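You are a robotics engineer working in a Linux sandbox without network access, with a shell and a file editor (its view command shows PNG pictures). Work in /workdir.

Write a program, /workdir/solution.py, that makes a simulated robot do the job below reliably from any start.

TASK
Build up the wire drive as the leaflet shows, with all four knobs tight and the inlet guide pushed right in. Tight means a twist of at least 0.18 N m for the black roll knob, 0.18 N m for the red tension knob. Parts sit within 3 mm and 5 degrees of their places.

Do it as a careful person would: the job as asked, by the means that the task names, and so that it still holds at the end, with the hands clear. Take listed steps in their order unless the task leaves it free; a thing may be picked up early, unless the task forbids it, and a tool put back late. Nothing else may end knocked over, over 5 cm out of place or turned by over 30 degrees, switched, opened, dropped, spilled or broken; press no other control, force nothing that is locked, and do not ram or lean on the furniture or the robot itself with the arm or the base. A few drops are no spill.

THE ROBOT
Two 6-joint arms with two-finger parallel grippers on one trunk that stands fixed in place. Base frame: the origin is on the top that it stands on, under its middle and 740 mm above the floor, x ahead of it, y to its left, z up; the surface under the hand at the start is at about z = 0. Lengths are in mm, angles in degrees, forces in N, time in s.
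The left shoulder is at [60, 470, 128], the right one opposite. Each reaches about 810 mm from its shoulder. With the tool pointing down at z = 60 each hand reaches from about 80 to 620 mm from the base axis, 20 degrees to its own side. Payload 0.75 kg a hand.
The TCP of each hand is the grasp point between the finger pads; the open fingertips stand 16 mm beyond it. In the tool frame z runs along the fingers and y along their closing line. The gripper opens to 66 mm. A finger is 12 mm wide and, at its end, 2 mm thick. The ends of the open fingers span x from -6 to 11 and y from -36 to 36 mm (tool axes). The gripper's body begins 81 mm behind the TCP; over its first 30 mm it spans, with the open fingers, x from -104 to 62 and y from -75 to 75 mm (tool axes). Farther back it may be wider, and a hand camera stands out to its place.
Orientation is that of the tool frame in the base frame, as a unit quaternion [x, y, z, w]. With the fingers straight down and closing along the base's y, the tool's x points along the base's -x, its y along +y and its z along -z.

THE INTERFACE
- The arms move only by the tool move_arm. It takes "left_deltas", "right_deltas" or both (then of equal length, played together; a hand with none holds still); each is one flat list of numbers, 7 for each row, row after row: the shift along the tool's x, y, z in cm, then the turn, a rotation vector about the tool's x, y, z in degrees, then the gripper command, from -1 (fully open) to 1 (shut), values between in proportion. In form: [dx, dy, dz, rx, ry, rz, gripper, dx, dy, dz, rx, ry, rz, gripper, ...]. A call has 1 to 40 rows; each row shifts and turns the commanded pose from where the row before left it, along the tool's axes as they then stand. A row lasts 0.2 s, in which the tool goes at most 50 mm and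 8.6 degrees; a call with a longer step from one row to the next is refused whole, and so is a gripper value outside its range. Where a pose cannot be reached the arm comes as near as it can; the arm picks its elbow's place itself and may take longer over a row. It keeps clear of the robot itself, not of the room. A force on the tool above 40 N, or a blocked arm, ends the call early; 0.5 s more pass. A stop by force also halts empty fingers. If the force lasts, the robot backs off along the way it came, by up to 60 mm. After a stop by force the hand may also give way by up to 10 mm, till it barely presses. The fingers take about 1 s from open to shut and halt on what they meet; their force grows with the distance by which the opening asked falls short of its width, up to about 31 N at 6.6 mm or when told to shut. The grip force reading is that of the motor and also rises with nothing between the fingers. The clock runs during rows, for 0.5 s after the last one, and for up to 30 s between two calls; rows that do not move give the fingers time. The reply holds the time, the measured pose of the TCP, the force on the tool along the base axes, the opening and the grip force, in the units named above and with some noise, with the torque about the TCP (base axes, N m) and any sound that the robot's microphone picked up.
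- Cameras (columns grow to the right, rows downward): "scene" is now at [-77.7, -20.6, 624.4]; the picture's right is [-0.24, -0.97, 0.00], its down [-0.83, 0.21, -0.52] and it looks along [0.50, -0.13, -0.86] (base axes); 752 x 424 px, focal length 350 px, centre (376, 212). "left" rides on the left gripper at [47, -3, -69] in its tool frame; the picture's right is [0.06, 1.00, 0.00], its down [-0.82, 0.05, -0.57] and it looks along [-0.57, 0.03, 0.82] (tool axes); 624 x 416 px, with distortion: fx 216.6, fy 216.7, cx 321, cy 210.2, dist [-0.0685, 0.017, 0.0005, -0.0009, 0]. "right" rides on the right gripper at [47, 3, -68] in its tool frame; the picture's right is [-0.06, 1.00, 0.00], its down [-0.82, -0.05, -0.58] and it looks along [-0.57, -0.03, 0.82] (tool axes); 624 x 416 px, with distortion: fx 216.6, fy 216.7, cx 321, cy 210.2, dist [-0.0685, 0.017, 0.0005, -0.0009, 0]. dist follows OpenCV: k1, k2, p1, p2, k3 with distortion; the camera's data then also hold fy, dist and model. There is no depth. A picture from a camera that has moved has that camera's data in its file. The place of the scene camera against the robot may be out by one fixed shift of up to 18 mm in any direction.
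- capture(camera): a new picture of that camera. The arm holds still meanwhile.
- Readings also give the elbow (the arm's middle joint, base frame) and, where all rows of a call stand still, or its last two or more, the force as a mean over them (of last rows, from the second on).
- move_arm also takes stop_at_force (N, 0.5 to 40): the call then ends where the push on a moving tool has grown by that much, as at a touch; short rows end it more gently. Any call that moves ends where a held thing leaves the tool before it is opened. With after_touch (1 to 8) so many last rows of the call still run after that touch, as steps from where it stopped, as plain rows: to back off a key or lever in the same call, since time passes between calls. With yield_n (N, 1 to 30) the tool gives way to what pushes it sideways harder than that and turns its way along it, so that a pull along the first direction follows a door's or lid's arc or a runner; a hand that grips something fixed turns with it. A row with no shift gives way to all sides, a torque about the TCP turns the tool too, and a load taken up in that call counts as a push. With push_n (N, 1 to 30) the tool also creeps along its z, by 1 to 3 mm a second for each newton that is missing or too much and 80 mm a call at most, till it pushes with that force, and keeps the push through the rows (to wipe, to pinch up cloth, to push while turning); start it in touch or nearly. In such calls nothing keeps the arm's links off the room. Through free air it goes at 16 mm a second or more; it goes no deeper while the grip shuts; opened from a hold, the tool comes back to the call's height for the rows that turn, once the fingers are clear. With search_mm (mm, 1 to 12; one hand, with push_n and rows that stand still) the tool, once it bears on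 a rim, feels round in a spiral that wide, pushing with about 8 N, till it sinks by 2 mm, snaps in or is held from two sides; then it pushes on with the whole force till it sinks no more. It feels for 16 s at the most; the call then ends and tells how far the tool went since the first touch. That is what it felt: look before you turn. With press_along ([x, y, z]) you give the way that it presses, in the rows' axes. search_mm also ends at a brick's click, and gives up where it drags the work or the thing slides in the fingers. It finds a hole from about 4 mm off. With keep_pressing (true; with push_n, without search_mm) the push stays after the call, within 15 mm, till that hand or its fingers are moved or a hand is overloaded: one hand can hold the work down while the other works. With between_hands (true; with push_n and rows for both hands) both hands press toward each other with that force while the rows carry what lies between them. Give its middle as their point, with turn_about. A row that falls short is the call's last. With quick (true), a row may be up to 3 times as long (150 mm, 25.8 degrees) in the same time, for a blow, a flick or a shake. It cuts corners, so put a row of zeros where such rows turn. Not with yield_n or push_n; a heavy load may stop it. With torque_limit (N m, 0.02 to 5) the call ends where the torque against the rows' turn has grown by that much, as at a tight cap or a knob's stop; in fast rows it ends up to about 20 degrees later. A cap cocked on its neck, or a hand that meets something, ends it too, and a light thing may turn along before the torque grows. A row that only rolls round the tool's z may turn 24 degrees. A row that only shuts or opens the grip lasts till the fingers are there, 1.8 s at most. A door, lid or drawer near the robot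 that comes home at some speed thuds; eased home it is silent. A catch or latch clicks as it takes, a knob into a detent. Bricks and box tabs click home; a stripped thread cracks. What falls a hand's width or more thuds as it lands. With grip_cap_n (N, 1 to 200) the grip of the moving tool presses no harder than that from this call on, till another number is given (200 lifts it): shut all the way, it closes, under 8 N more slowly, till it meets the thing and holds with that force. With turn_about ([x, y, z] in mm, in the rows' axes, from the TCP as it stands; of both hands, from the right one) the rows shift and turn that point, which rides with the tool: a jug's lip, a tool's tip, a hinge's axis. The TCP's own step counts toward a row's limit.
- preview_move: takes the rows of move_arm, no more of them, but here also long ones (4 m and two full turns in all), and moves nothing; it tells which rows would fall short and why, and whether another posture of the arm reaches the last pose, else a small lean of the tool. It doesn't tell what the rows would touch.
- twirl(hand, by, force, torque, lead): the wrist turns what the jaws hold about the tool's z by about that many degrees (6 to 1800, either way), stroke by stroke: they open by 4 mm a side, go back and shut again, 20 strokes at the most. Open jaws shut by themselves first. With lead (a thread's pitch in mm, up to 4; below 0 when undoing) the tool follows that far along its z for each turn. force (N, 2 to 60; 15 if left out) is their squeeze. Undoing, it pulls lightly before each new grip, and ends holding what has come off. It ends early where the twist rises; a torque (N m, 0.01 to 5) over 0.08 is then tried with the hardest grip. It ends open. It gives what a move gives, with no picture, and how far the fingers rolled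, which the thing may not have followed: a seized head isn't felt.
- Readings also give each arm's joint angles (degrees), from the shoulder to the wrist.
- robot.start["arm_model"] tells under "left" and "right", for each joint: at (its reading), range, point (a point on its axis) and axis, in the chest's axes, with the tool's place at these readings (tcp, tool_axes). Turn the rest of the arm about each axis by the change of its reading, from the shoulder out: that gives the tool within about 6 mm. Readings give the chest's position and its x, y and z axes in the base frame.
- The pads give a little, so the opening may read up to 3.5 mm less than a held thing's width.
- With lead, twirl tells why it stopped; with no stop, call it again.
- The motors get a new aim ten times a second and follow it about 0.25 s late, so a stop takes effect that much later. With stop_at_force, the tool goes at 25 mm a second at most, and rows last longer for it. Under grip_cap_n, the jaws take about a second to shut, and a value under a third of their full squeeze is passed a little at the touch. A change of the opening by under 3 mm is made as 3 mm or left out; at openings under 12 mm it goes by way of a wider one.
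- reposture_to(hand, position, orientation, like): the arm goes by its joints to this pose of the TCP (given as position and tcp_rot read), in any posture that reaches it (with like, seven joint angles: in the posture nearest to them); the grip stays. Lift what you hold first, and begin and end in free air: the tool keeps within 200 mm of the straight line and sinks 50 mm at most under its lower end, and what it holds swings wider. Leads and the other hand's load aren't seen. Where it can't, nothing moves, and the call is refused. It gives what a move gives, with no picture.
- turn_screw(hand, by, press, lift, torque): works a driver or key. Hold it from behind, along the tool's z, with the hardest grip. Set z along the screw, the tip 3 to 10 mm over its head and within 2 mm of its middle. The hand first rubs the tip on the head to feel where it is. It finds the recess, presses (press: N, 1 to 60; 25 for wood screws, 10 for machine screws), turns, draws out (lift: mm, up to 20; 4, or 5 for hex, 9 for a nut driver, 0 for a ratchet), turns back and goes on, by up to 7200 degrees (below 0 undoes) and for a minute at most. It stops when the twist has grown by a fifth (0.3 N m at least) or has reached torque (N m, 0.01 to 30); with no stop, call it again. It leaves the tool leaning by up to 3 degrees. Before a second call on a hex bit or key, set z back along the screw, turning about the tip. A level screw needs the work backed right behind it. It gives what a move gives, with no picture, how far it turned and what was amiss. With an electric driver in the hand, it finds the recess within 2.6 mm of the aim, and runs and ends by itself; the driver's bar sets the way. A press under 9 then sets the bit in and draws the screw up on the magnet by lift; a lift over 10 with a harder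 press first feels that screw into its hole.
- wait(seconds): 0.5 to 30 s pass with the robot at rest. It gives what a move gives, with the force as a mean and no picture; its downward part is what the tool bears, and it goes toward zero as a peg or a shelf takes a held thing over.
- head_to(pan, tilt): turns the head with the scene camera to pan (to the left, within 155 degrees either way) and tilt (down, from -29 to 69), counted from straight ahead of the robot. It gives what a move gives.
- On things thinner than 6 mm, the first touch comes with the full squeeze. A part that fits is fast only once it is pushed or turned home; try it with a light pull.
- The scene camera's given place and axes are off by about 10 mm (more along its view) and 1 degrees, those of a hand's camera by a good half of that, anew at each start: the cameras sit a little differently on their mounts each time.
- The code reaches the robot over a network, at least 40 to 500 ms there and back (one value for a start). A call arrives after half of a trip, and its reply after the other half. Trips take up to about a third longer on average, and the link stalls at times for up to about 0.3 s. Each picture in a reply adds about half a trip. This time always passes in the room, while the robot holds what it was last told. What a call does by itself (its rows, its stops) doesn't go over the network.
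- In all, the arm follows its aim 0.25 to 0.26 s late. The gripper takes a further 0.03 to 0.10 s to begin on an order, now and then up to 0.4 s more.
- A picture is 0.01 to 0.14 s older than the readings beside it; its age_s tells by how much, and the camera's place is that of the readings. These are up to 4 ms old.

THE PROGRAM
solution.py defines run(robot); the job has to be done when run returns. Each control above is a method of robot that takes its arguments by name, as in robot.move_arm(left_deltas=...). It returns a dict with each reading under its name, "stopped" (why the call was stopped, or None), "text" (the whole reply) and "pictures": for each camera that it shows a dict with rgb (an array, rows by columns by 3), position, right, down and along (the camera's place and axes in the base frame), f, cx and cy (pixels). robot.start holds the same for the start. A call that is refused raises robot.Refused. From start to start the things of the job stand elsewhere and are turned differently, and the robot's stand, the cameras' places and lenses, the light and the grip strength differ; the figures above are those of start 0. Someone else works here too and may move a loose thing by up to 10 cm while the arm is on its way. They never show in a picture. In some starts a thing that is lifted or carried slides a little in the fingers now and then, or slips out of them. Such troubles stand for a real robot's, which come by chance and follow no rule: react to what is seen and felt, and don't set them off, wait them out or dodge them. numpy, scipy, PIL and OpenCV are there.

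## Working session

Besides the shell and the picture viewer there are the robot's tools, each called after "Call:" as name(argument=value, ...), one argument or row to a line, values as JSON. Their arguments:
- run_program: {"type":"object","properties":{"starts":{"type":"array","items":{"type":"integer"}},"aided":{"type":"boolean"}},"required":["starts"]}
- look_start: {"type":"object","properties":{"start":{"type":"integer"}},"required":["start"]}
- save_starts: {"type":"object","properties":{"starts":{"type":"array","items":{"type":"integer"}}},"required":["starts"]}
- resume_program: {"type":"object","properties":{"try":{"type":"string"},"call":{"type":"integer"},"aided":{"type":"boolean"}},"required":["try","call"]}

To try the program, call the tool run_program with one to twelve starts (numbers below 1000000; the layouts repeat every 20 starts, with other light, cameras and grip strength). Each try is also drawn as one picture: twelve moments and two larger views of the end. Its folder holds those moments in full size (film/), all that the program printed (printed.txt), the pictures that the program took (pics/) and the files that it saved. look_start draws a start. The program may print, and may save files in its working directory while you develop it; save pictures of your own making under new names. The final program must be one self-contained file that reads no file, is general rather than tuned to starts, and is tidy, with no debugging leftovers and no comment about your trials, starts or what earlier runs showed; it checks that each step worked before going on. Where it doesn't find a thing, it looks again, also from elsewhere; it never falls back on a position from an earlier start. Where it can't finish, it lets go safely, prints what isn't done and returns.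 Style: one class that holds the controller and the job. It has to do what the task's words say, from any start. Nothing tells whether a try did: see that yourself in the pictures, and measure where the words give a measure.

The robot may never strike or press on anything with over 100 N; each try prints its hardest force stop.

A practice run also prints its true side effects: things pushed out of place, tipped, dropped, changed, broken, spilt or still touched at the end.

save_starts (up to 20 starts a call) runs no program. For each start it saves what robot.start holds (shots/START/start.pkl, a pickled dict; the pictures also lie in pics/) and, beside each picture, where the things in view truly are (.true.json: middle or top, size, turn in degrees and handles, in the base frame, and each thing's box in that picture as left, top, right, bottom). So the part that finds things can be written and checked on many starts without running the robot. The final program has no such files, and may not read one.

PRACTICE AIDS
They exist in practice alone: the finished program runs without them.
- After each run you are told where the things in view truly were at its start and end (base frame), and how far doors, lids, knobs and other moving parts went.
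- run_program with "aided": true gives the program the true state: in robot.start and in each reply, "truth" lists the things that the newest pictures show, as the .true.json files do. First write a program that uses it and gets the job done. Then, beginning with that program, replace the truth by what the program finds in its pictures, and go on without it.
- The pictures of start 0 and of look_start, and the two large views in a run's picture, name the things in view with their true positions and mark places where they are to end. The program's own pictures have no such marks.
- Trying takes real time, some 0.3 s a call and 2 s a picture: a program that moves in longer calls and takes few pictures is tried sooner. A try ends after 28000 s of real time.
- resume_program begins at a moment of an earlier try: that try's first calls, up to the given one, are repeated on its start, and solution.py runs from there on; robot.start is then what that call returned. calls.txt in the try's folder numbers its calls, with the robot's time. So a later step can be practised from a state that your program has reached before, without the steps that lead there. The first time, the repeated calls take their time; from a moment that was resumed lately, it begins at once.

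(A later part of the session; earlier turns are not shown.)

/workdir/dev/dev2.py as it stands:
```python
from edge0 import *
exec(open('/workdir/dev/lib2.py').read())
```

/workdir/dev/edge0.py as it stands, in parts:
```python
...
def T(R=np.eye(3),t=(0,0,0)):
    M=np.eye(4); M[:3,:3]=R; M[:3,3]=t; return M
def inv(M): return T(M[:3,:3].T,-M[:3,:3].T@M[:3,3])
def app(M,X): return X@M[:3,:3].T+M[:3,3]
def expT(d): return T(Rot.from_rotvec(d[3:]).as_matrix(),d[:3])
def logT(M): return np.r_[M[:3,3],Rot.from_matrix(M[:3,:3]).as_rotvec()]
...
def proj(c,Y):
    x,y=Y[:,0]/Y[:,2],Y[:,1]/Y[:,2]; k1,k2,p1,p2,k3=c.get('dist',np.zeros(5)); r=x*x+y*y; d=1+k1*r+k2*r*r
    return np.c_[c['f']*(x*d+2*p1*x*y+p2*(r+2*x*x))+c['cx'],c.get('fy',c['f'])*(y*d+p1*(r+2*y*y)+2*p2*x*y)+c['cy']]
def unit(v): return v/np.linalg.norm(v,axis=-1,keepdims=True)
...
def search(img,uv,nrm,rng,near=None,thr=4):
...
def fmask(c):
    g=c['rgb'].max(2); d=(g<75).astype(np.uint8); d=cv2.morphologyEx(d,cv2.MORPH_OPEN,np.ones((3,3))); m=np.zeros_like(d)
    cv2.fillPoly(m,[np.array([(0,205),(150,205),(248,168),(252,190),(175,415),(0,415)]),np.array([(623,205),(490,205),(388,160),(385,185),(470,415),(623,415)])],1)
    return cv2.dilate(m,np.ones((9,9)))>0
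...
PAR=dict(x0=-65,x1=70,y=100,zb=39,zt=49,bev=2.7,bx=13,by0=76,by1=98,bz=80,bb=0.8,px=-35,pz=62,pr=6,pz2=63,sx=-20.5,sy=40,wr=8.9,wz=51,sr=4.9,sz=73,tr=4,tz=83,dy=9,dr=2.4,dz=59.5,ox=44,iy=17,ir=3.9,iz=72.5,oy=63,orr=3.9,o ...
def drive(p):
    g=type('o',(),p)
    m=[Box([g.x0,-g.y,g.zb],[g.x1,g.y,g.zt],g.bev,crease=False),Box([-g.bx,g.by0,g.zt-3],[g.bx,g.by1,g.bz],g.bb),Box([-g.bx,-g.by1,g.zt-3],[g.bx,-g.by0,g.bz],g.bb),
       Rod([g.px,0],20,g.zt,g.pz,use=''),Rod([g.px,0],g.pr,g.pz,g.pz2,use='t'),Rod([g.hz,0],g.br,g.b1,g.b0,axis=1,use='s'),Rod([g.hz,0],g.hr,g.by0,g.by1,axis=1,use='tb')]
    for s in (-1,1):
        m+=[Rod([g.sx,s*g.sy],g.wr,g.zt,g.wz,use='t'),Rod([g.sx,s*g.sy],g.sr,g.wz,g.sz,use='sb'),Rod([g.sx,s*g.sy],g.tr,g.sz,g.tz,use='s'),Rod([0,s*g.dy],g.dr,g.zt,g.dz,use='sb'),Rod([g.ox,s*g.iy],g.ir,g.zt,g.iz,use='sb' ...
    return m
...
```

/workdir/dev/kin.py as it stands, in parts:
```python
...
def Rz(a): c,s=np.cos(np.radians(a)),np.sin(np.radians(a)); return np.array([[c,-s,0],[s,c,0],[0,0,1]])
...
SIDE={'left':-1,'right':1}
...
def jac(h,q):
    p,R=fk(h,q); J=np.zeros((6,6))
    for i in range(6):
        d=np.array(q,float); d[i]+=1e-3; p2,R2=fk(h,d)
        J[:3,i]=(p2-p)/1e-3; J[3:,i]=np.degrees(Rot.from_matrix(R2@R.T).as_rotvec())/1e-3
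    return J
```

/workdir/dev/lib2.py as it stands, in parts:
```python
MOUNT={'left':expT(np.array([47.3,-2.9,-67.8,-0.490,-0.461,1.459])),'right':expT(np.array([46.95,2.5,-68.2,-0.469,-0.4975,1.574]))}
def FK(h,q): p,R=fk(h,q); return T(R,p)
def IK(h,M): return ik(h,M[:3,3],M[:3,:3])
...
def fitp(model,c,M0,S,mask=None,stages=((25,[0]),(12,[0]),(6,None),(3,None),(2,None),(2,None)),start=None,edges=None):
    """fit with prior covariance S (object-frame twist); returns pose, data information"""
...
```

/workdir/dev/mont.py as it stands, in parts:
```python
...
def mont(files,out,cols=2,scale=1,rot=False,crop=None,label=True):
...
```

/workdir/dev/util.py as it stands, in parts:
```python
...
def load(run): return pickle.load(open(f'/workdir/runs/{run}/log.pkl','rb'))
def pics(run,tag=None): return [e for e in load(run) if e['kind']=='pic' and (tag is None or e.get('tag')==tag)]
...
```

View /workdir/v/a.png

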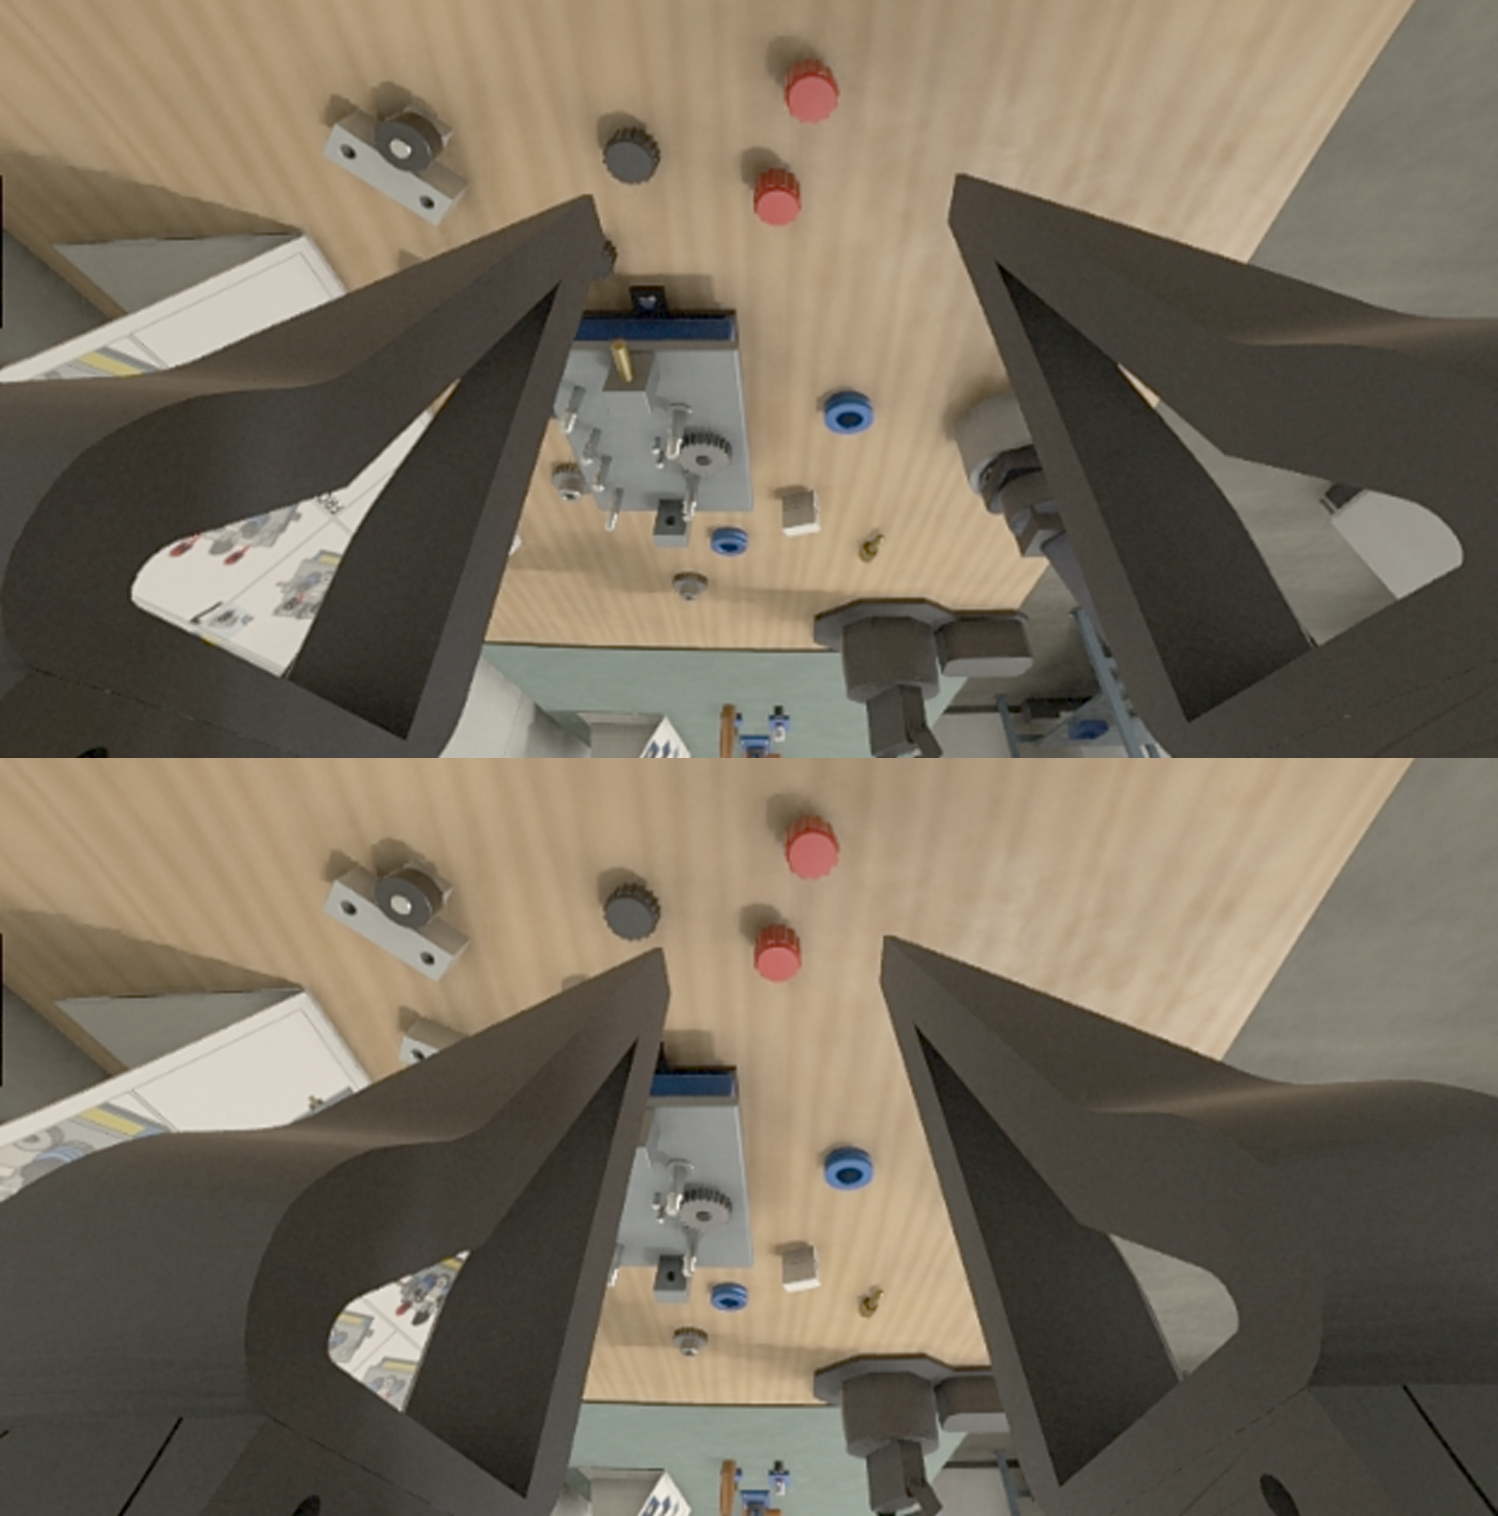

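```bash
cd /workdir/dev; cat cal1.py; python - <<'E'
import pickle
d=pickle.load(open('/workdir/shots/1/start.pkl','rb'))
print(d.keys()); print(d['text'][:1500]); print(d['arm_model']['left'].keys() if 'arm_model' in d else '')
for s in range(20):
    d=pickle.load(open(f'/workdir/shots/{s}/start.pkl','rb'))
    print(s,d['left_position'],d['right_position'],d['left_width'],d['chest position'],d['head pan, tilt'],[round(d['pictures'][c]['f'],1) for c in d['pictures']])
E
```

```text
from dev2 import *
from scipy.optimize import least_squares
def tq(h,q):
    J=jac(h,q); p,R=fk(h,q); c=p-R[:,2]*120
    return np.array([(J[:3,i]+np.cross(np.radians(J[3:,i]),c-p))[2] for i in range(6)])*-57.3/100
for run in ('007_start1','007_start3','007_start17','007_start18'):
  for h in SIDE:
    L=load(run); P=[e for e in L if e['kind']=='pic' and e.get('tag')=='drive' and e['h']==h]
    if len(P)<7: continue
    x=L[-1]['x']; Q=[IK(h,T(Rot.from_quat(e['r'][h+'_tcp_rot']).as_matrix(),e['r'][h+'_position'])) for e in P]; TQ=[tq(h,q) for q in Q]
    E=[q-IK(h,e['cmd']) for q,e in zip(Q,P)]
    Ms=[];ok=[]
    for e in P:
        M,m=fitp(drive(PAR),e['pic'],e['M'],np.diag(np.square([5,5,5,.03,.03,.03])),fmask(e['pic']),((8,[0]),(6,None),(3,None),(2,None),(2,None))); Ms.append(M); ok.append((np.abs(m['r'])<.7).mean())
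    print(run,h,np.array(ok))
    def res(y,use):
        W=T(Rz(y[3]+x[3]),y[:3]+[x[0],x[1],0]); X=MOUNT[h]@expT(np.r_[y[4:7],np.radians(y[7:10])]); r=[]
        W=W@expT(np.r_[0,0,0,np.radians(y[22:24])*use[1],0])
        for q,t,M,e in zip(Q,TQ,Ms,E):
            A=FK(h,q+y[10:16]+y[16:22]*t*use[0]+y[24:30]*e*use[2])@X; d=logT(inv(inv(A)@W)@M); r.append(np.r_[d[:3]/0.3,np.degrees(d[3:])/0.08])
        return np.r_[np.ravel(r),y[:4]/[10,10,1,2],y[4:7]/8,y[7:10]/1,y[10:16]/3,y[16:22]/1,y[22:24]/1,y[24:30]/.5]
    for use in ((0,0,0),(1,0,0),(0,1,0),(0,0,1),(1,1,1)):
        s=least_squares(res,np.zeros(30),args=(use,)); r=s.fun[:6*len(Q)].reshape(-1,6)*[.3,.3,.3,.08,.08,.08]; y=s.x
        print(' ',use,r.std(0),'z %.1f'%y[2],'X',y[4:7].round(1),'dq',y[10:16].round(1),'k',y[16:22] if use[0] else '','tilt',y[22:24] if use[1] else '','e',y[24:30] if use[2] else '')
dict_keys(['stopped', 'text', 'time_s', 'left_position', 'left_tcp_rot', 'left_wrist_force', 'left_moment', 'left_width', 'left_grasp_force', 'left_joint angles', 'left_elbow', 'right_position', 'right_tcp_rot', 'right_wrist_force', 'right_moment', 'right_width', 'right_grasp_force', 'right_joint angles', 'right_elbow', 'chest position', 'chest axes', 'head pan, tilt', 'pictures', 'arm_model'])
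time_s: 0.0
left_position: [307.5, 173.2, 286.5]
left_tcp_rot: [0.002, 1.0, 0.005, -0.005]
left_wrist_force: [0.3, 0.8, -0.1]
left_moment: [-0.03, -0.01, 0.01]
left_width: 65.9
left_grasp_force: 0.0
left_joint angles: [50.1, 7.4, 0.0, 69.5, 0.1, 104.1, 49.9]
left_elbow: [121.9, 394.9, 418.0]
right_position: [321.5, -145.0, 247.1]
right_tcp_rot: [-0.003, 1.0, -0.006, -0.004]
right_wrist_force: [-0.1, -0.8, -0.2]
right_moment: [0.05, -0.03, -0.02]
right_width: 65.9
right_grasp_force: 0.0
right_joint angles: [51.2, 12.4, 0.0, 70.3, 0.0, 98.2, 50.9]
right_elbow: [136.9, -375.0, 407.9]
chest position: [-0.0, -0.0, 128.0]
chest axes: [[1.0, 0.0004, 0.0], [-0.0004, 1.0, 0.0], [0.0, 0.0, 1.0]]
head pan, tilt: [-2.6, 49.1]
dict_keys(['at', 'range', 'point', 'axis', 'slides', 'tcp', 'tool_axes'])
0 [286.0, 35.5, 245.4] [295.0, -296.3, 288.5] 66.1 [0.1, -0.1, 128.1] [-14.1, 59.0] [350.2, 216.6, 216.6]
1 [307.5, 173.2, 286.5] [321.5, -145.0, 247.1] 65.9 [-0.0, -0.0, 128.0] [-2.6, 49.1] [271.1, 216.6, 216.6]
2 [285.5, 43.1, 271.3] [305.4, -176.1, 247.3] 66.0 [-0.1, -0.0, 127.8] [-15.4, 60.1] [291.1, 216.6, 216.6]
3 [330.5, 121.7, 246.2] [313.1, -163.4, 246.8] 65.9 [0.0, 0.0, 128.2] [18.8, 67.2] [270.7, 216.6, 216.6]
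4 [322.2, 143.0, 246.6] [339.9, -93.3, 245.9] 66.0 [-0.0, -0.2, 128.0] [-11.0, 64.4] [272.0, 216.6, 216.6]
5 [396.2, 315.5, 247.2] [286.6, -35.5, 245.5] 66.0 [0.1, -0.0, 127.9] [9.6, 64.4] [327.4, 216.6, 216.6]
6 [285.8, 40.3, 278.8] [283.5, -211.5, 324.6] 65.9 [-0.0, 0.1, 128.2] [1.1, 67.3] [252.8, 216.6, 216.6]
7 [331.3, 120.9, 246.6] [300.8, -183.7, 247.4] 66.0 [-0.2, 0.1, 127.9] [-0.5, 50.7] [315.6, 216.6, 216.6]
8 [275.4, 222.0, 307.2] [286.3, -35.6, 245.9] 65.9 [0.2, -0.0, 127.9] [16.1, 62.1] [269.7, 216.6, 216.6]
9 [339.9, 243.5, 247.0] [288.9, -13.4, 245.5] 65.9 [-0.0, 0.1, 127.9] [9.5, 51.4] [274.3, 216.6, 216.6]
10 [280.3, 386.7, 272.6] [395.8, -469.8, 203.3] 65.9 [-0.3, 0.0, 127.9] [-4.2, 62.4] [342.5, 216.6, 216.6]
11 [344.3, 237.3, 247.3] [342.3, -84.7, 245.7] 66.0 [0.1, 0.0, 128.1] [12.0, 60.5] [315.7, 216.6, 216.6]
12 [333.4, 116.6, 246.0] [293.8, -195.5, 303.5] 66.0 [-0.1, -0.1, 128.0] [-3.9, 62.0] [307.2, 216.6, 216.6]
13 [311.2, 166.3, 246.7] [338.3, -100.6, 245.7] 65.9 [0.1, 0.0, 128.0] [-14.0, 66.1] [267.5, 216.6, 216.6]
14 [353.5, 222.7, 247.1] [335.7, -107.1, 245.9] 66.1 [0.1, 0.0, 128.1] [-4.6, 56.7] [305.8, 216.6, 216.6]
15 [336.7, 104.5, 246.0] [330.4, -123.4, 246.2] 66.0 [-0.0, 0.0, 128.0] [-1.7, 61.2] [262.1, 216.6, 216.6]
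16 [301.1, 184.9, 247.0] [323.5, -140.7, 246.8] 66.0 [0.0, 0.0, 128.1] [-5.0, 61.4] [319.7, 216.6, 216.6]
17 [286.0, 35.7, 245.5] [363.4, -268.0, 247.4] 66.0 [0.1, -0.0, 128.1] [-2.0, 54.5] [318.0, 216.6, 216.6]
18 [274.3, 89.4, 286.0] [258.7, -127.9, 298.2] 66.0 [0.1, -0.2, 128.0] [-17.8, 62.7] [278.2, 216.6, 216.6]
19 [344.1, 77.3, 245.3] [353.2, -222.8, 247.5] 66.0 [0.1, 0.2, 127.9] [-7.3, 65.5] [266.3, 216.6, 216.6]
```

```bash
cd /workdir/dev; cat > fin0.py <<'E'
from dev2 import *
from scipy.optimize import least_squares
data=[]
for run in ('007_start1','007_start3','007_start17','007_start18'):
  for h in SIDE:
    L=load(run); P=[e for e in L if e['kind']=='pic' and e.get('tag')=='drive' and e['h']==h]
    x=L[-1]['x']; Q=[IK(h,T(Rot.from_quat(e['r'][h+'_tcp_rot']).as_matrix(),e['r'][h+'_position'])) for e in P]
    Ms=[]
    for e in P:
        M,m=fitp(drive(PAR),e['pic'],e['M'],np.diag(np.square([5,5,5,.03,.03,.03])),fmask(e['pic']),((8,[0]),(6,None),(3,None),(2,None),(2,None))); Ms.append(M)
    def res(y):
        W=T(Rz(y[3]+x[3]),y[:3]+[x[0],x[1],0]); X=MOUNT[h]@expT(np.r_[y[4:7],np.radians(y[7:10])]); r=[]
        for q,M in zip(Q,Ms):
            A=FK(h,q+y[10:16])@X; d=logT(inv(inv(A)@W)@M); r.append(np.r_[d[:3]/0.3,np.degrees(d[3:])/0.08])
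        return np.r_[np.ravel(r),y[:4]/[10,10,1,2],y[4:7]/8,y[7:10]/1,y[10:16]/3]
    s=least_squares(res,np.zeros(16)); y=s.x; S=np.linalg.inv(s.jac.T@s.jac)
    print(run,h,len(P),y[4:10],np.sqrt(np.diag(S))[4:10],y[10:16],'z',y[2].round(2))
    data.append(dict(run=run,h=h,X=y[4:10],S=S[4:10,4:10],pics=[(e['pic'],e['r'][h+'_width']) for e in L if e['kind']=='pic' and e.get('tag')=='finger' and e['h']==h]))
pickle.dump(data,open('/tmp/fin0.pkl','wb'))
E
python fin0.py
```

```text
007_start1 left 9 [-1.19  2.96 10.27  0.27  0.02  0.11] [0.67 0.33 0.4  0.03 0.54 0.78] [-0.3   0.24  0.23  2.51 -0.59 -0.54] z -1.65
007_start1 right 9 [ 5.51 -2.9  17.14  0.48  0.22  0.18] [0.68 0.34 0.4  0.03 0.54 0.78] [-0.61 -0.15  0.02  0.02  2.69  0.83] z -0.2
007_start3 left 7 [-2.92 -1.35  3.61  0.55 -0.74 -0.33] [0.8  0.42 0.56 0.03 0.54 0.78] [-1.94 -0.5  -0.45  6.16 -0.23 -1.02] z -0.27
007_start3 right 9 [ 0.09 -2.82 -2.86 -0.59  0.05  0.11] [0.86 0.32 0.35 0.03 0.55 0.77] [-1.34  0.2  -0.13  2.6  -0.66  0.59] z 0.06
007_start17 left 4 [-3.68  1.99 -0.16  0.02 -0.06 -0.23] [0.94 0.69 0.65 0.06 0.55 0.77] [ 0.1  -0.77  1.   -0.02  0.9   1.79] z -1.06
007_start17 right 9 [ 0.06  1.88  4.56 -0.89 -0.71  0.03] [0.73 0.33 0.36 0.03 0.55 0.77] [ 1.57  0.55 -0.06 -4.06  0.52  3.93] z -0.46
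007_start18 left 4 [2.58 3.83 2.24 0.58 0.18 0.56] [0.89 0.73 0.7  0.06 0.54 0.78] [-0.78 -0.65  0.78  1.93 -0.07 -3.45] z -0.49
007_start18 right 9 [-3.59 -2.59 -0.85  0.73 -0.09 -0.24] [0.84 0.33 0.36 0.03 0.54 0.78] [ 0.91  0.18 -0.1  -1.01 -1.53 -1.71] z 0.56
```

```bash
cd /workdir/dev; cat > fin1.py <<'E'
from dev2 import *
from scipy.optimize import least_squares
D=pickle.load(open('/tmp/fin0.pkl','rb'))
def X(h,y): return MOUNT[h]@expT(np.r_[y[:3],np.radians(y[3:])])
# segments: tip (inner face), inner edge, outer edge ; each end has fixed z (or x for the tip)
def segs(p):
    return [(np.array([p[0],p[1],p[2]]),np.array([p[3],p[1],p[4]])),(np.array([p[5],p[6],10.]),np.array([p[7],p[8],-40.])),(np.array([p[9],p[10],12.]),np.array([p[11],p[12],-18.]))]
def pts(p,w,N=(5,20,16)):
    P=[];Dr=[]
    for s in (-1,1):
        for (a,b),n in zip(segs(p),N):
            t=np.linspace(0,1,n)[:,None]; q=(a+(b-a)*t+[0,w/2,0])*[1,s,1]; P.append(q); Dr.append(np.tile(unit(q[-1]-q[0]),(n,1)))
    return np.vstack(P),np.vstack(Dr)
d=D[3]; c,w=d['pics'][0]; C=X('right',d['X'])
def tri(c,C,a,b):
    def r(p): return np.r_[proj(c,app(inv(C),np.array([p*[1,-1,1],p])))-[a,b]].ravel()
    s=least_squares(r,np.array([0,33.,10])); return s.x,s.fun
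print(tri(c,C,(245.5,181.4),(399.7,172.6)),tri(c,C,(249.7,201),(395.1,192.2)))
print(tri(c,C,(233,217),(415,209)),tri(c,C,(169,408),(495,400)))
c2,w2=d['pics'][2]
o=758/2.4
print(tri(c2,C,(661/2.4-.3,948/2.4-o+99.7),(886/2.4-.3,936/2.4-o+99.7)),tri(c2,C,(670/2.4-.3,993/2.4-o+99.7),(880/2.4-.3,981/2.4-o+99.7)))
print(tri(c2,C,(283/2.4,1125/2.4-o+100),(1270/2.4,1077/2.4-o+100)),tri(c2,C,(458/2.4,1135/2.4-o+100),(1100/2.4,1108/2.4-o+100)))
E
python fin1.py
```

```text
(array([-7.16, 45.76, 45.7 ]), array([-0.01, -0.17,  0.01,  0.17])) (array([-3.73, 34.86, 18.39]), array([-0.03, -0.61,  0.03,  0.6 ]))
(array([-14.4 ,  46.82,  19.59]), array([ 0.03,  0.54, -0.03, -0.53])) (array([-33.34,  49.87, -53.12]), array([ 0.  , -0.59,  0.02,  0.55]))
(array([-5.92, 27.19, 43.87]), array([ 0.  ,  0.08, -0.  , -0.08])) (array([-11.09,  23.92,  31.59]), array([-0.01, -0.21,  0.01,  0.21]))
(array([ 17.25,  47.47, -34.9 ]), array([-0.02, -0.71,  0.04,  0.67])) (array([ -3.39,  46.51, -17.82]), array([ 0.01,  0.29, -0.02, -0.28]))
```

```bash
cd /workdir/dev; cat > fin1.py <<'E'
from dev2 import *
from scipy.optimize import least_squares
D=pickle.load(open('/tmp/fin0.pkl','rb'))
def X(h,y): return MOUNT[h]@expT(np.r_[y[:3],np.radians(y[3:])])
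d=D[3]; c,w=d['pics'][0]; C=X('right',d['X'])
def px(u,v,k): return ((u+.5)/2.4-.5,(v-758*k+.5)/2.4-.5+100)
def tri(a,b,a2,b2):
    def r(p): return np.r_[proj(c,app(inv(C),np.array([(p+[0,w/2,0])*[1,s,1] for w in (66,40) for s in (-1,1)])))-[px(*a,0),px(*b,0),px(*a2,1),px(*b2,1)]].ravel()
    s=least_squares(r,np.array([0,3.,10])); return s.x,np.abs(s.fun).max()
print(tri((590,196),(960,175),(661,948),(886,936)))
print(tri((600,243),(949,222),(670,993),(880,981)))
print('hole tip',tri((560,282),(997,262),(637,1040),(917,1026)))
print('hole end',tri((405,740),(1189,722),(526,1497),(1061,1486)))
print('knee',tri((325,385),(1235,343),(458,1135),(1100,1108)))
def segs(p):
    return [(np.array([4.,p[0],p[1]]),np.array([-3.,p[0],p[2]])),(np.array([p[3],p[4],10.]),np.array([p[5],p[6],-36.])),(np.array([p[7],p[8],12.]),np.array([p[9],p[10],-18.]))]
def pts(p,w,N=(5,20,16)):
    P=[];Dr=[]
    for s in (-1,1):
        for (a,b),n in zip(segs(p),N):
            t=np.linspace(0,1,n)[:,None]; q=(a+(b-a)*t+[0,w/2,0])*[1,s,1]; P.append(q); Dr.append(np.tile(unit(q[-1]-q[0]),(n,1)))
    return np.vstack(P),np.vstack(Dr)
def und(c,uv):
    K=np.array([[c['f'],0,c['cx']],[0,c['fy'],c['cy']],[0,0,1]]); return np.c_[cv2.undistortPoints(np.array(uv,float)[:,None],K,np.array(c['dist'],float))[:,0],np.ones(len(uv))]
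def line(obs,z0,z1,p0):
    def r(p):
        o=[]
        for (u,v,k,s) in obs:
            w=(66,40)[k]; a,b=app(inv(C),(np.array([[p[0],p[1],z0],[p[2],p[3],z1]])+[0,w/2,0])*[1,s,1]); o.append(unit(np.cross(a,b))@unit(und(c,[px(u,v,k)])[0])*216)
        return o
    s=least_squares(r,p0); return s.x,np.abs(s.fun).max()
print('inner',line([(600,243,0,-1),(488,612,0,-1),(949,222,0,1),(1113,680,0,1),(670,993,1,-1),(580,1410,1,-1),(880,981,1,1),(1010,1450,1,1)],10,-36,[-6,0,-15,0]))
print('outer',line([(585,196,0,-1),(345,297,0,-1),(965,175,0,1),(1370,312,0,1),(657,948,1,-1),(330,1108,1,-1),(890,936,1,1),(1240,1068,1,1)],12,-18,[6,2,15,20]))
E
python fin1.py
```

```text
(array([ 7.36,  1.1 , 17.28]), np.float64(2.2260813278062415))
(array([-0.7 , -0.04, 14.15]), np.float64(1.3593440596460482))
hole tip (array([-1.14,  3.94,  1.17]), np.float64(2.1388729060191167))
hole end (array([-19.2 ,   8.4 , -55.79]), np.float64(3.0588529417360633))
knee (array([ 15.42,  10.71, -35.6 ]), np.float64(5.0778974897086755))
inner (array([ -3.28,   0.77, -19.75,   4.88]), np.float64(1.2292950959565034))
outer (array([ 8.06,  5.18, 11.82, 23.81]), np.float64(0.9074274534235374))
```

```bash
cd /workdir/dev; cat > fin2.py <<'E'
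from dev2 import *
from scipy.optimize import least_squares
D=pickle.load(open('/tmp/fin0.pkl','rb'))
def X(h,y): return MOUNT[h]@expT(np.r_[y[:3],np.radians(y[3:])])
def segs(p):
    return [(np.array([5.,p[0],p[1]]),np.array([0.,p[11],p[2]])),(np.array([p[3],p[4],10.]),np.array([p[5],p[6],-30.])),(np.array([p[7],p[8],12.]),np.array([p[9],p[10],-12.]))]
def pts(p,w,N=(6,20,16)):
    P=[];Dr=[]
    for s in (-1,1):
        for (a,b),n in zip(segs(p),N):
            t=np.linspace(0,1,n)[:,None]; q=(a+(b-a)*t+[0,w/2,0])*[1,s,1]; P.append(q); Dr.append(np.tile(unit(q[-1]-q[0]),(n,1)))
    return np.vstack(P),np.vstack(Dr)
p=np.array([0,16,15,-3.3,.8,-17.6,4.3,8,5,11,20,0.]); p0=p.copy(); Y=np.array([d['X'] for d in D])
for d in D:
    d['im']=[np.log(cv2.GaussianBlur(c['rgb'].astype(np.float32),(0,0),0.6)[...,0]+30)*100 for c,w in d['pics']]
    d['im2']=[cv2.GaussianBlur(c['rgb'].astype(np.float32),(0,0),0.6).mean(2) for c,w in d['pics']]
for rng in (10,8,6,4,3,2,2,2):
    obs=[]
    for i,d in enumerate(D):
        for k,(c,w) in enumerate(d['pics'][:4]):
            P,Dr=pts(p,w); M=inv(X(d['h'],Y[i])); uv=proj(c,app(M,P)); t=unit(proj(c,app(M,P+.1*Dr))-uv); n=np.c_[-t[:,1],t[:,0]]
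            off,g=search(d['im2'][k],uv,n,rng,thr=10); ok=(g>0)&(uv[:,0]>5)&(uv[:,0]<618)&(uv[:,1]<410)
            obs.append((i,c,w,ok,(uv+n*off[:,None]),n))
    def res(z):
        p=z[:12]; Y=z[12:].reshape(-1,6); r=[]
        for i,c,w,ok,uv,n in obs:
            e=((proj(c,app(inv(X(D[i]['h'],Y[i])),pts(p,w)[0]))-uv)*n).sum(1)[ok]; s=max(.4,rng*.3); r.append(np.sign(e)*np.sqrt(np.log1p((e/s)**2))*s/0.6)
        return np.r_[np.concatenate(r),(p-p0)/5,np.concatenate([np.linalg.cholesky(np.linalg.inv(d['S']+np.diag([.3,.3,.3,.03,.03,.03])**2)).T@(y-d['X']) for d,y in zip(D,Y)])]
    s=least_squares(res,np.r_[p,Y.ravel()],max_nfev=6); p=s.x[:12]; Y=s.x[12:].reshape(-1,6); print(rng,np.median(np.abs(s.fun[:-60]))*.6,p)
print(Y); print(Y-np.array([d['X'] for d in D])); print(segs(p))
pickle.dump((p,Y),open('/tmp/fin2.pkl','wb'))
out=[]
for i,k in ((1,0),(3,0),(0,3),(6,2)):
    c,w=D[i]['pics'][k]; im=cv2.resize((255*(c['rgb'][...,::-1]/255.)**.6).astype(np.uint8),None,fx=2.5,fy=2.5,interpolation=cv2.INTER_CUBIC)
    for q in proj(c,app(inv(X(D[i]['h'],Y[i])),pts(p,w)[0])): cv2.circle(im,tuple(np.round(((q+.5)*2.5-.5)*16).astype(int)),20,(255,0,255),-1,cv2.LINE_AA,4)
    out.append(im[350:800,350:1250])
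mont(out,'/workdir/v/a.png')
E
python fin2.py
```

```text
10 0.10497358428599328 [ -0.06  16.68  16.51  -3.88   0.59 -18.39   4.61   9.51   3.55  14.41  14.    -0.08]
8 0.09422536979109689 [ -0.05  16.54  16.41  -3.81   0.56 -18.37   4.62   9.35   3.86  14.08  14.51  -0.11]
6 0.09604773047973338 [ -0.04  16.55  16.41  -3.8    0.56 -18.34   4.61   9.34   3.85  14.09  14.46  -0.11]
4 0.09491325086640258 [ -0.04  16.56  16.43  -3.8    0.57 -18.33   4.62   9.35   3.82  14.1   14.44  -0.11]
3 0.09449371617814983 [ -0.04  16.57  16.43  -3.8    0.57 -18.32   4.62   9.35   3.82  14.1   14.44  -0.1 ]
2 0.09289933981524888 [ -0.04  16.57  16.44  -3.82   0.57 -18.32   4.62   9.34   3.84  14.1   14.43  -0.1 ]
2 0.09306377038848732 [ -0.04  16.57  16.44  -3.81   0.57 -18.32   4.62   9.34   3.84  14.1   14.43  -0.1 ]
2 0.09367462999269222 [ -0.04  16.56  16.44  -3.81   0.57 -18.32   4.62   9.34   3.84  14.1   14.43  -0.1 ]
[[-1.45  2.52 11.02  0.28  0.03  0.13]
 [ 4.78 -2.81 17.41  0.48  0.12  0.31]
 [-3.34  1.03  0.66  0.55 -0.78 -0.14]
 [-0.48 -3.34 -1.9  -0.57  0.11  0.04]
 [-5.6   3.06 -3.16 -0.15  0.01 -0.28]
 [ 0.82  1.41  5.06 -0.88 -1.03  0.43]
 [ 0.89  4.1   0.37  0.47  0.36  0.42]
 [-3.49 -3.03 -0.05  0.74 -0.27 -0.01]]
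[[-0.26 -0.44  0.75  0.01  0.01  0.03]
 [-0.73  0.09  0.27 -0.   -0.1   0.13]
 [-0.42  2.38 -2.95 -0.   -0.05  0.19]
 [-0.56 -0.51  0.96  0.02  0.07 -0.07]
 [-1.92  1.08 -3.   -0.16  0.07 -0.05]
 [ 0.76 -0.46  0.51  0.01 -0.32  0.39]
 [-1.7   0.27 -1.87 -0.11  0.17 -0.14]
 [ 0.1  -0.43  0.8   0.01 -0.18  0.23]]
[(array([ 5.  , -0.04, 16.56]), array([ 0.  , -0.1 , 16.44])), (array([-3.81,  0.57, 10.  ]), array([-18.32,   4.62, -30.  ])), (array([ 9.34,  3.84, 12.  ]), array([ 14.1 ,  14.43, -12.  ]))]
```

View /workdir/v/a.png

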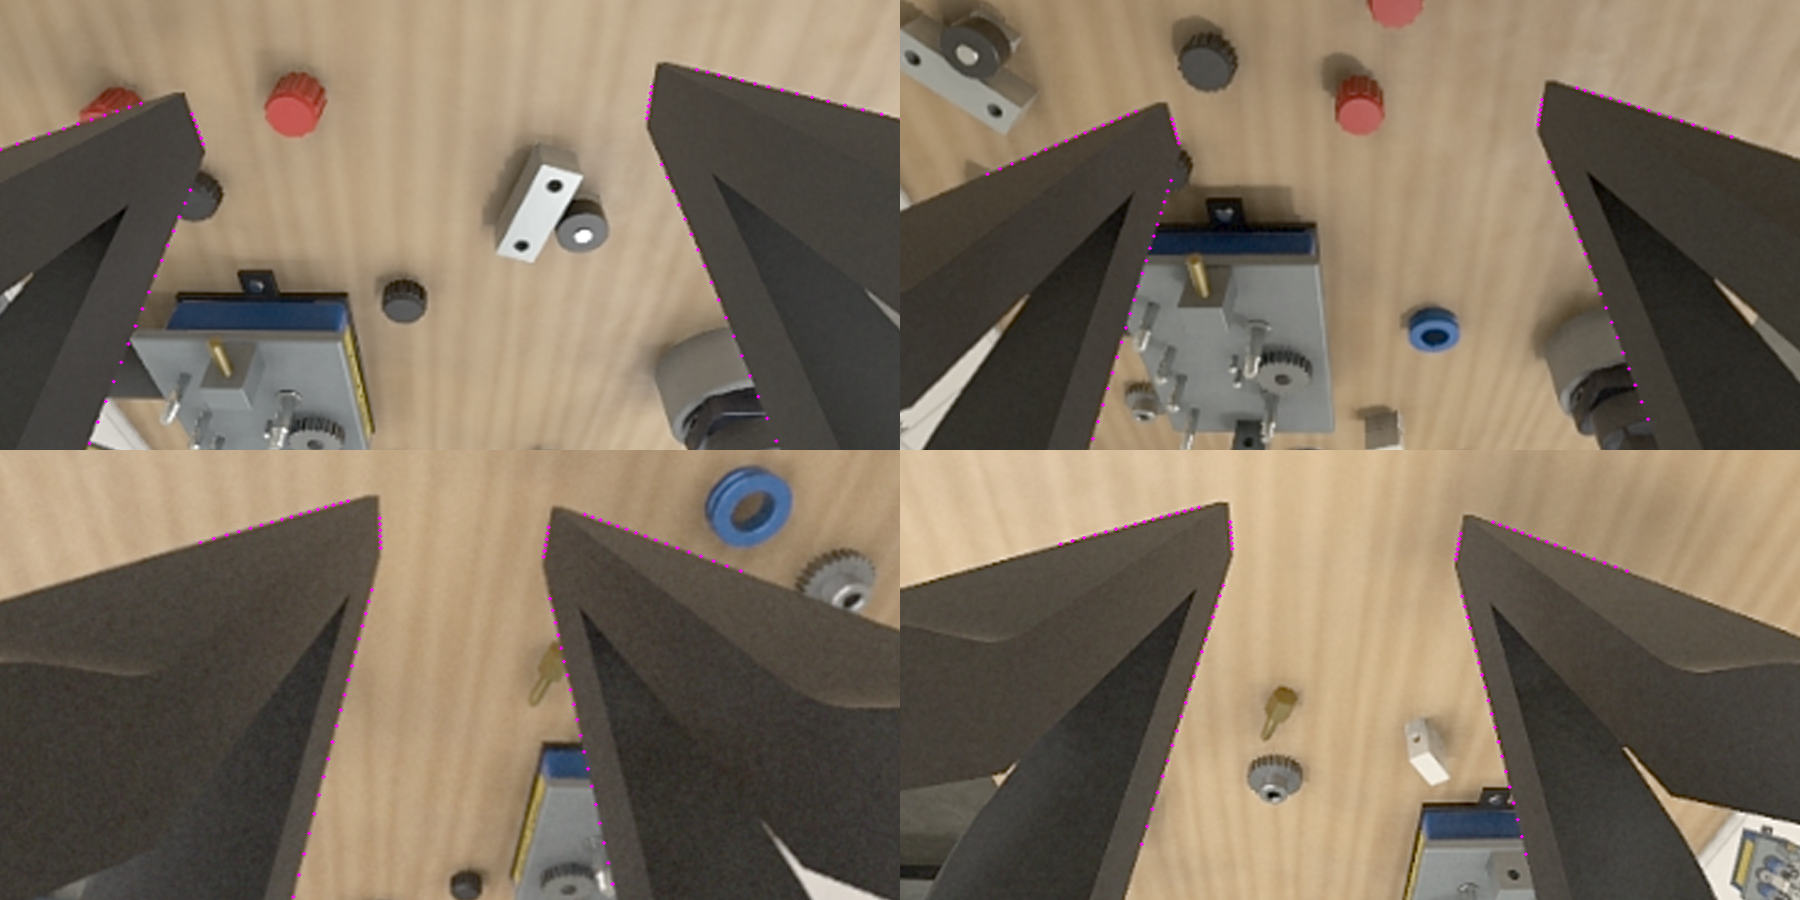

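```bash
cd /workdir/dev; cat > t.py <<'E'
from dev2 import *
L=pics('006_start0')
mont([bgr(e) for e in L[39:55]],'/workdir/v/a.png',cols=4,scale=1.3,rot=True,crop=(150,20,490,260))
E
python t.py
```

```text
(no output)
```

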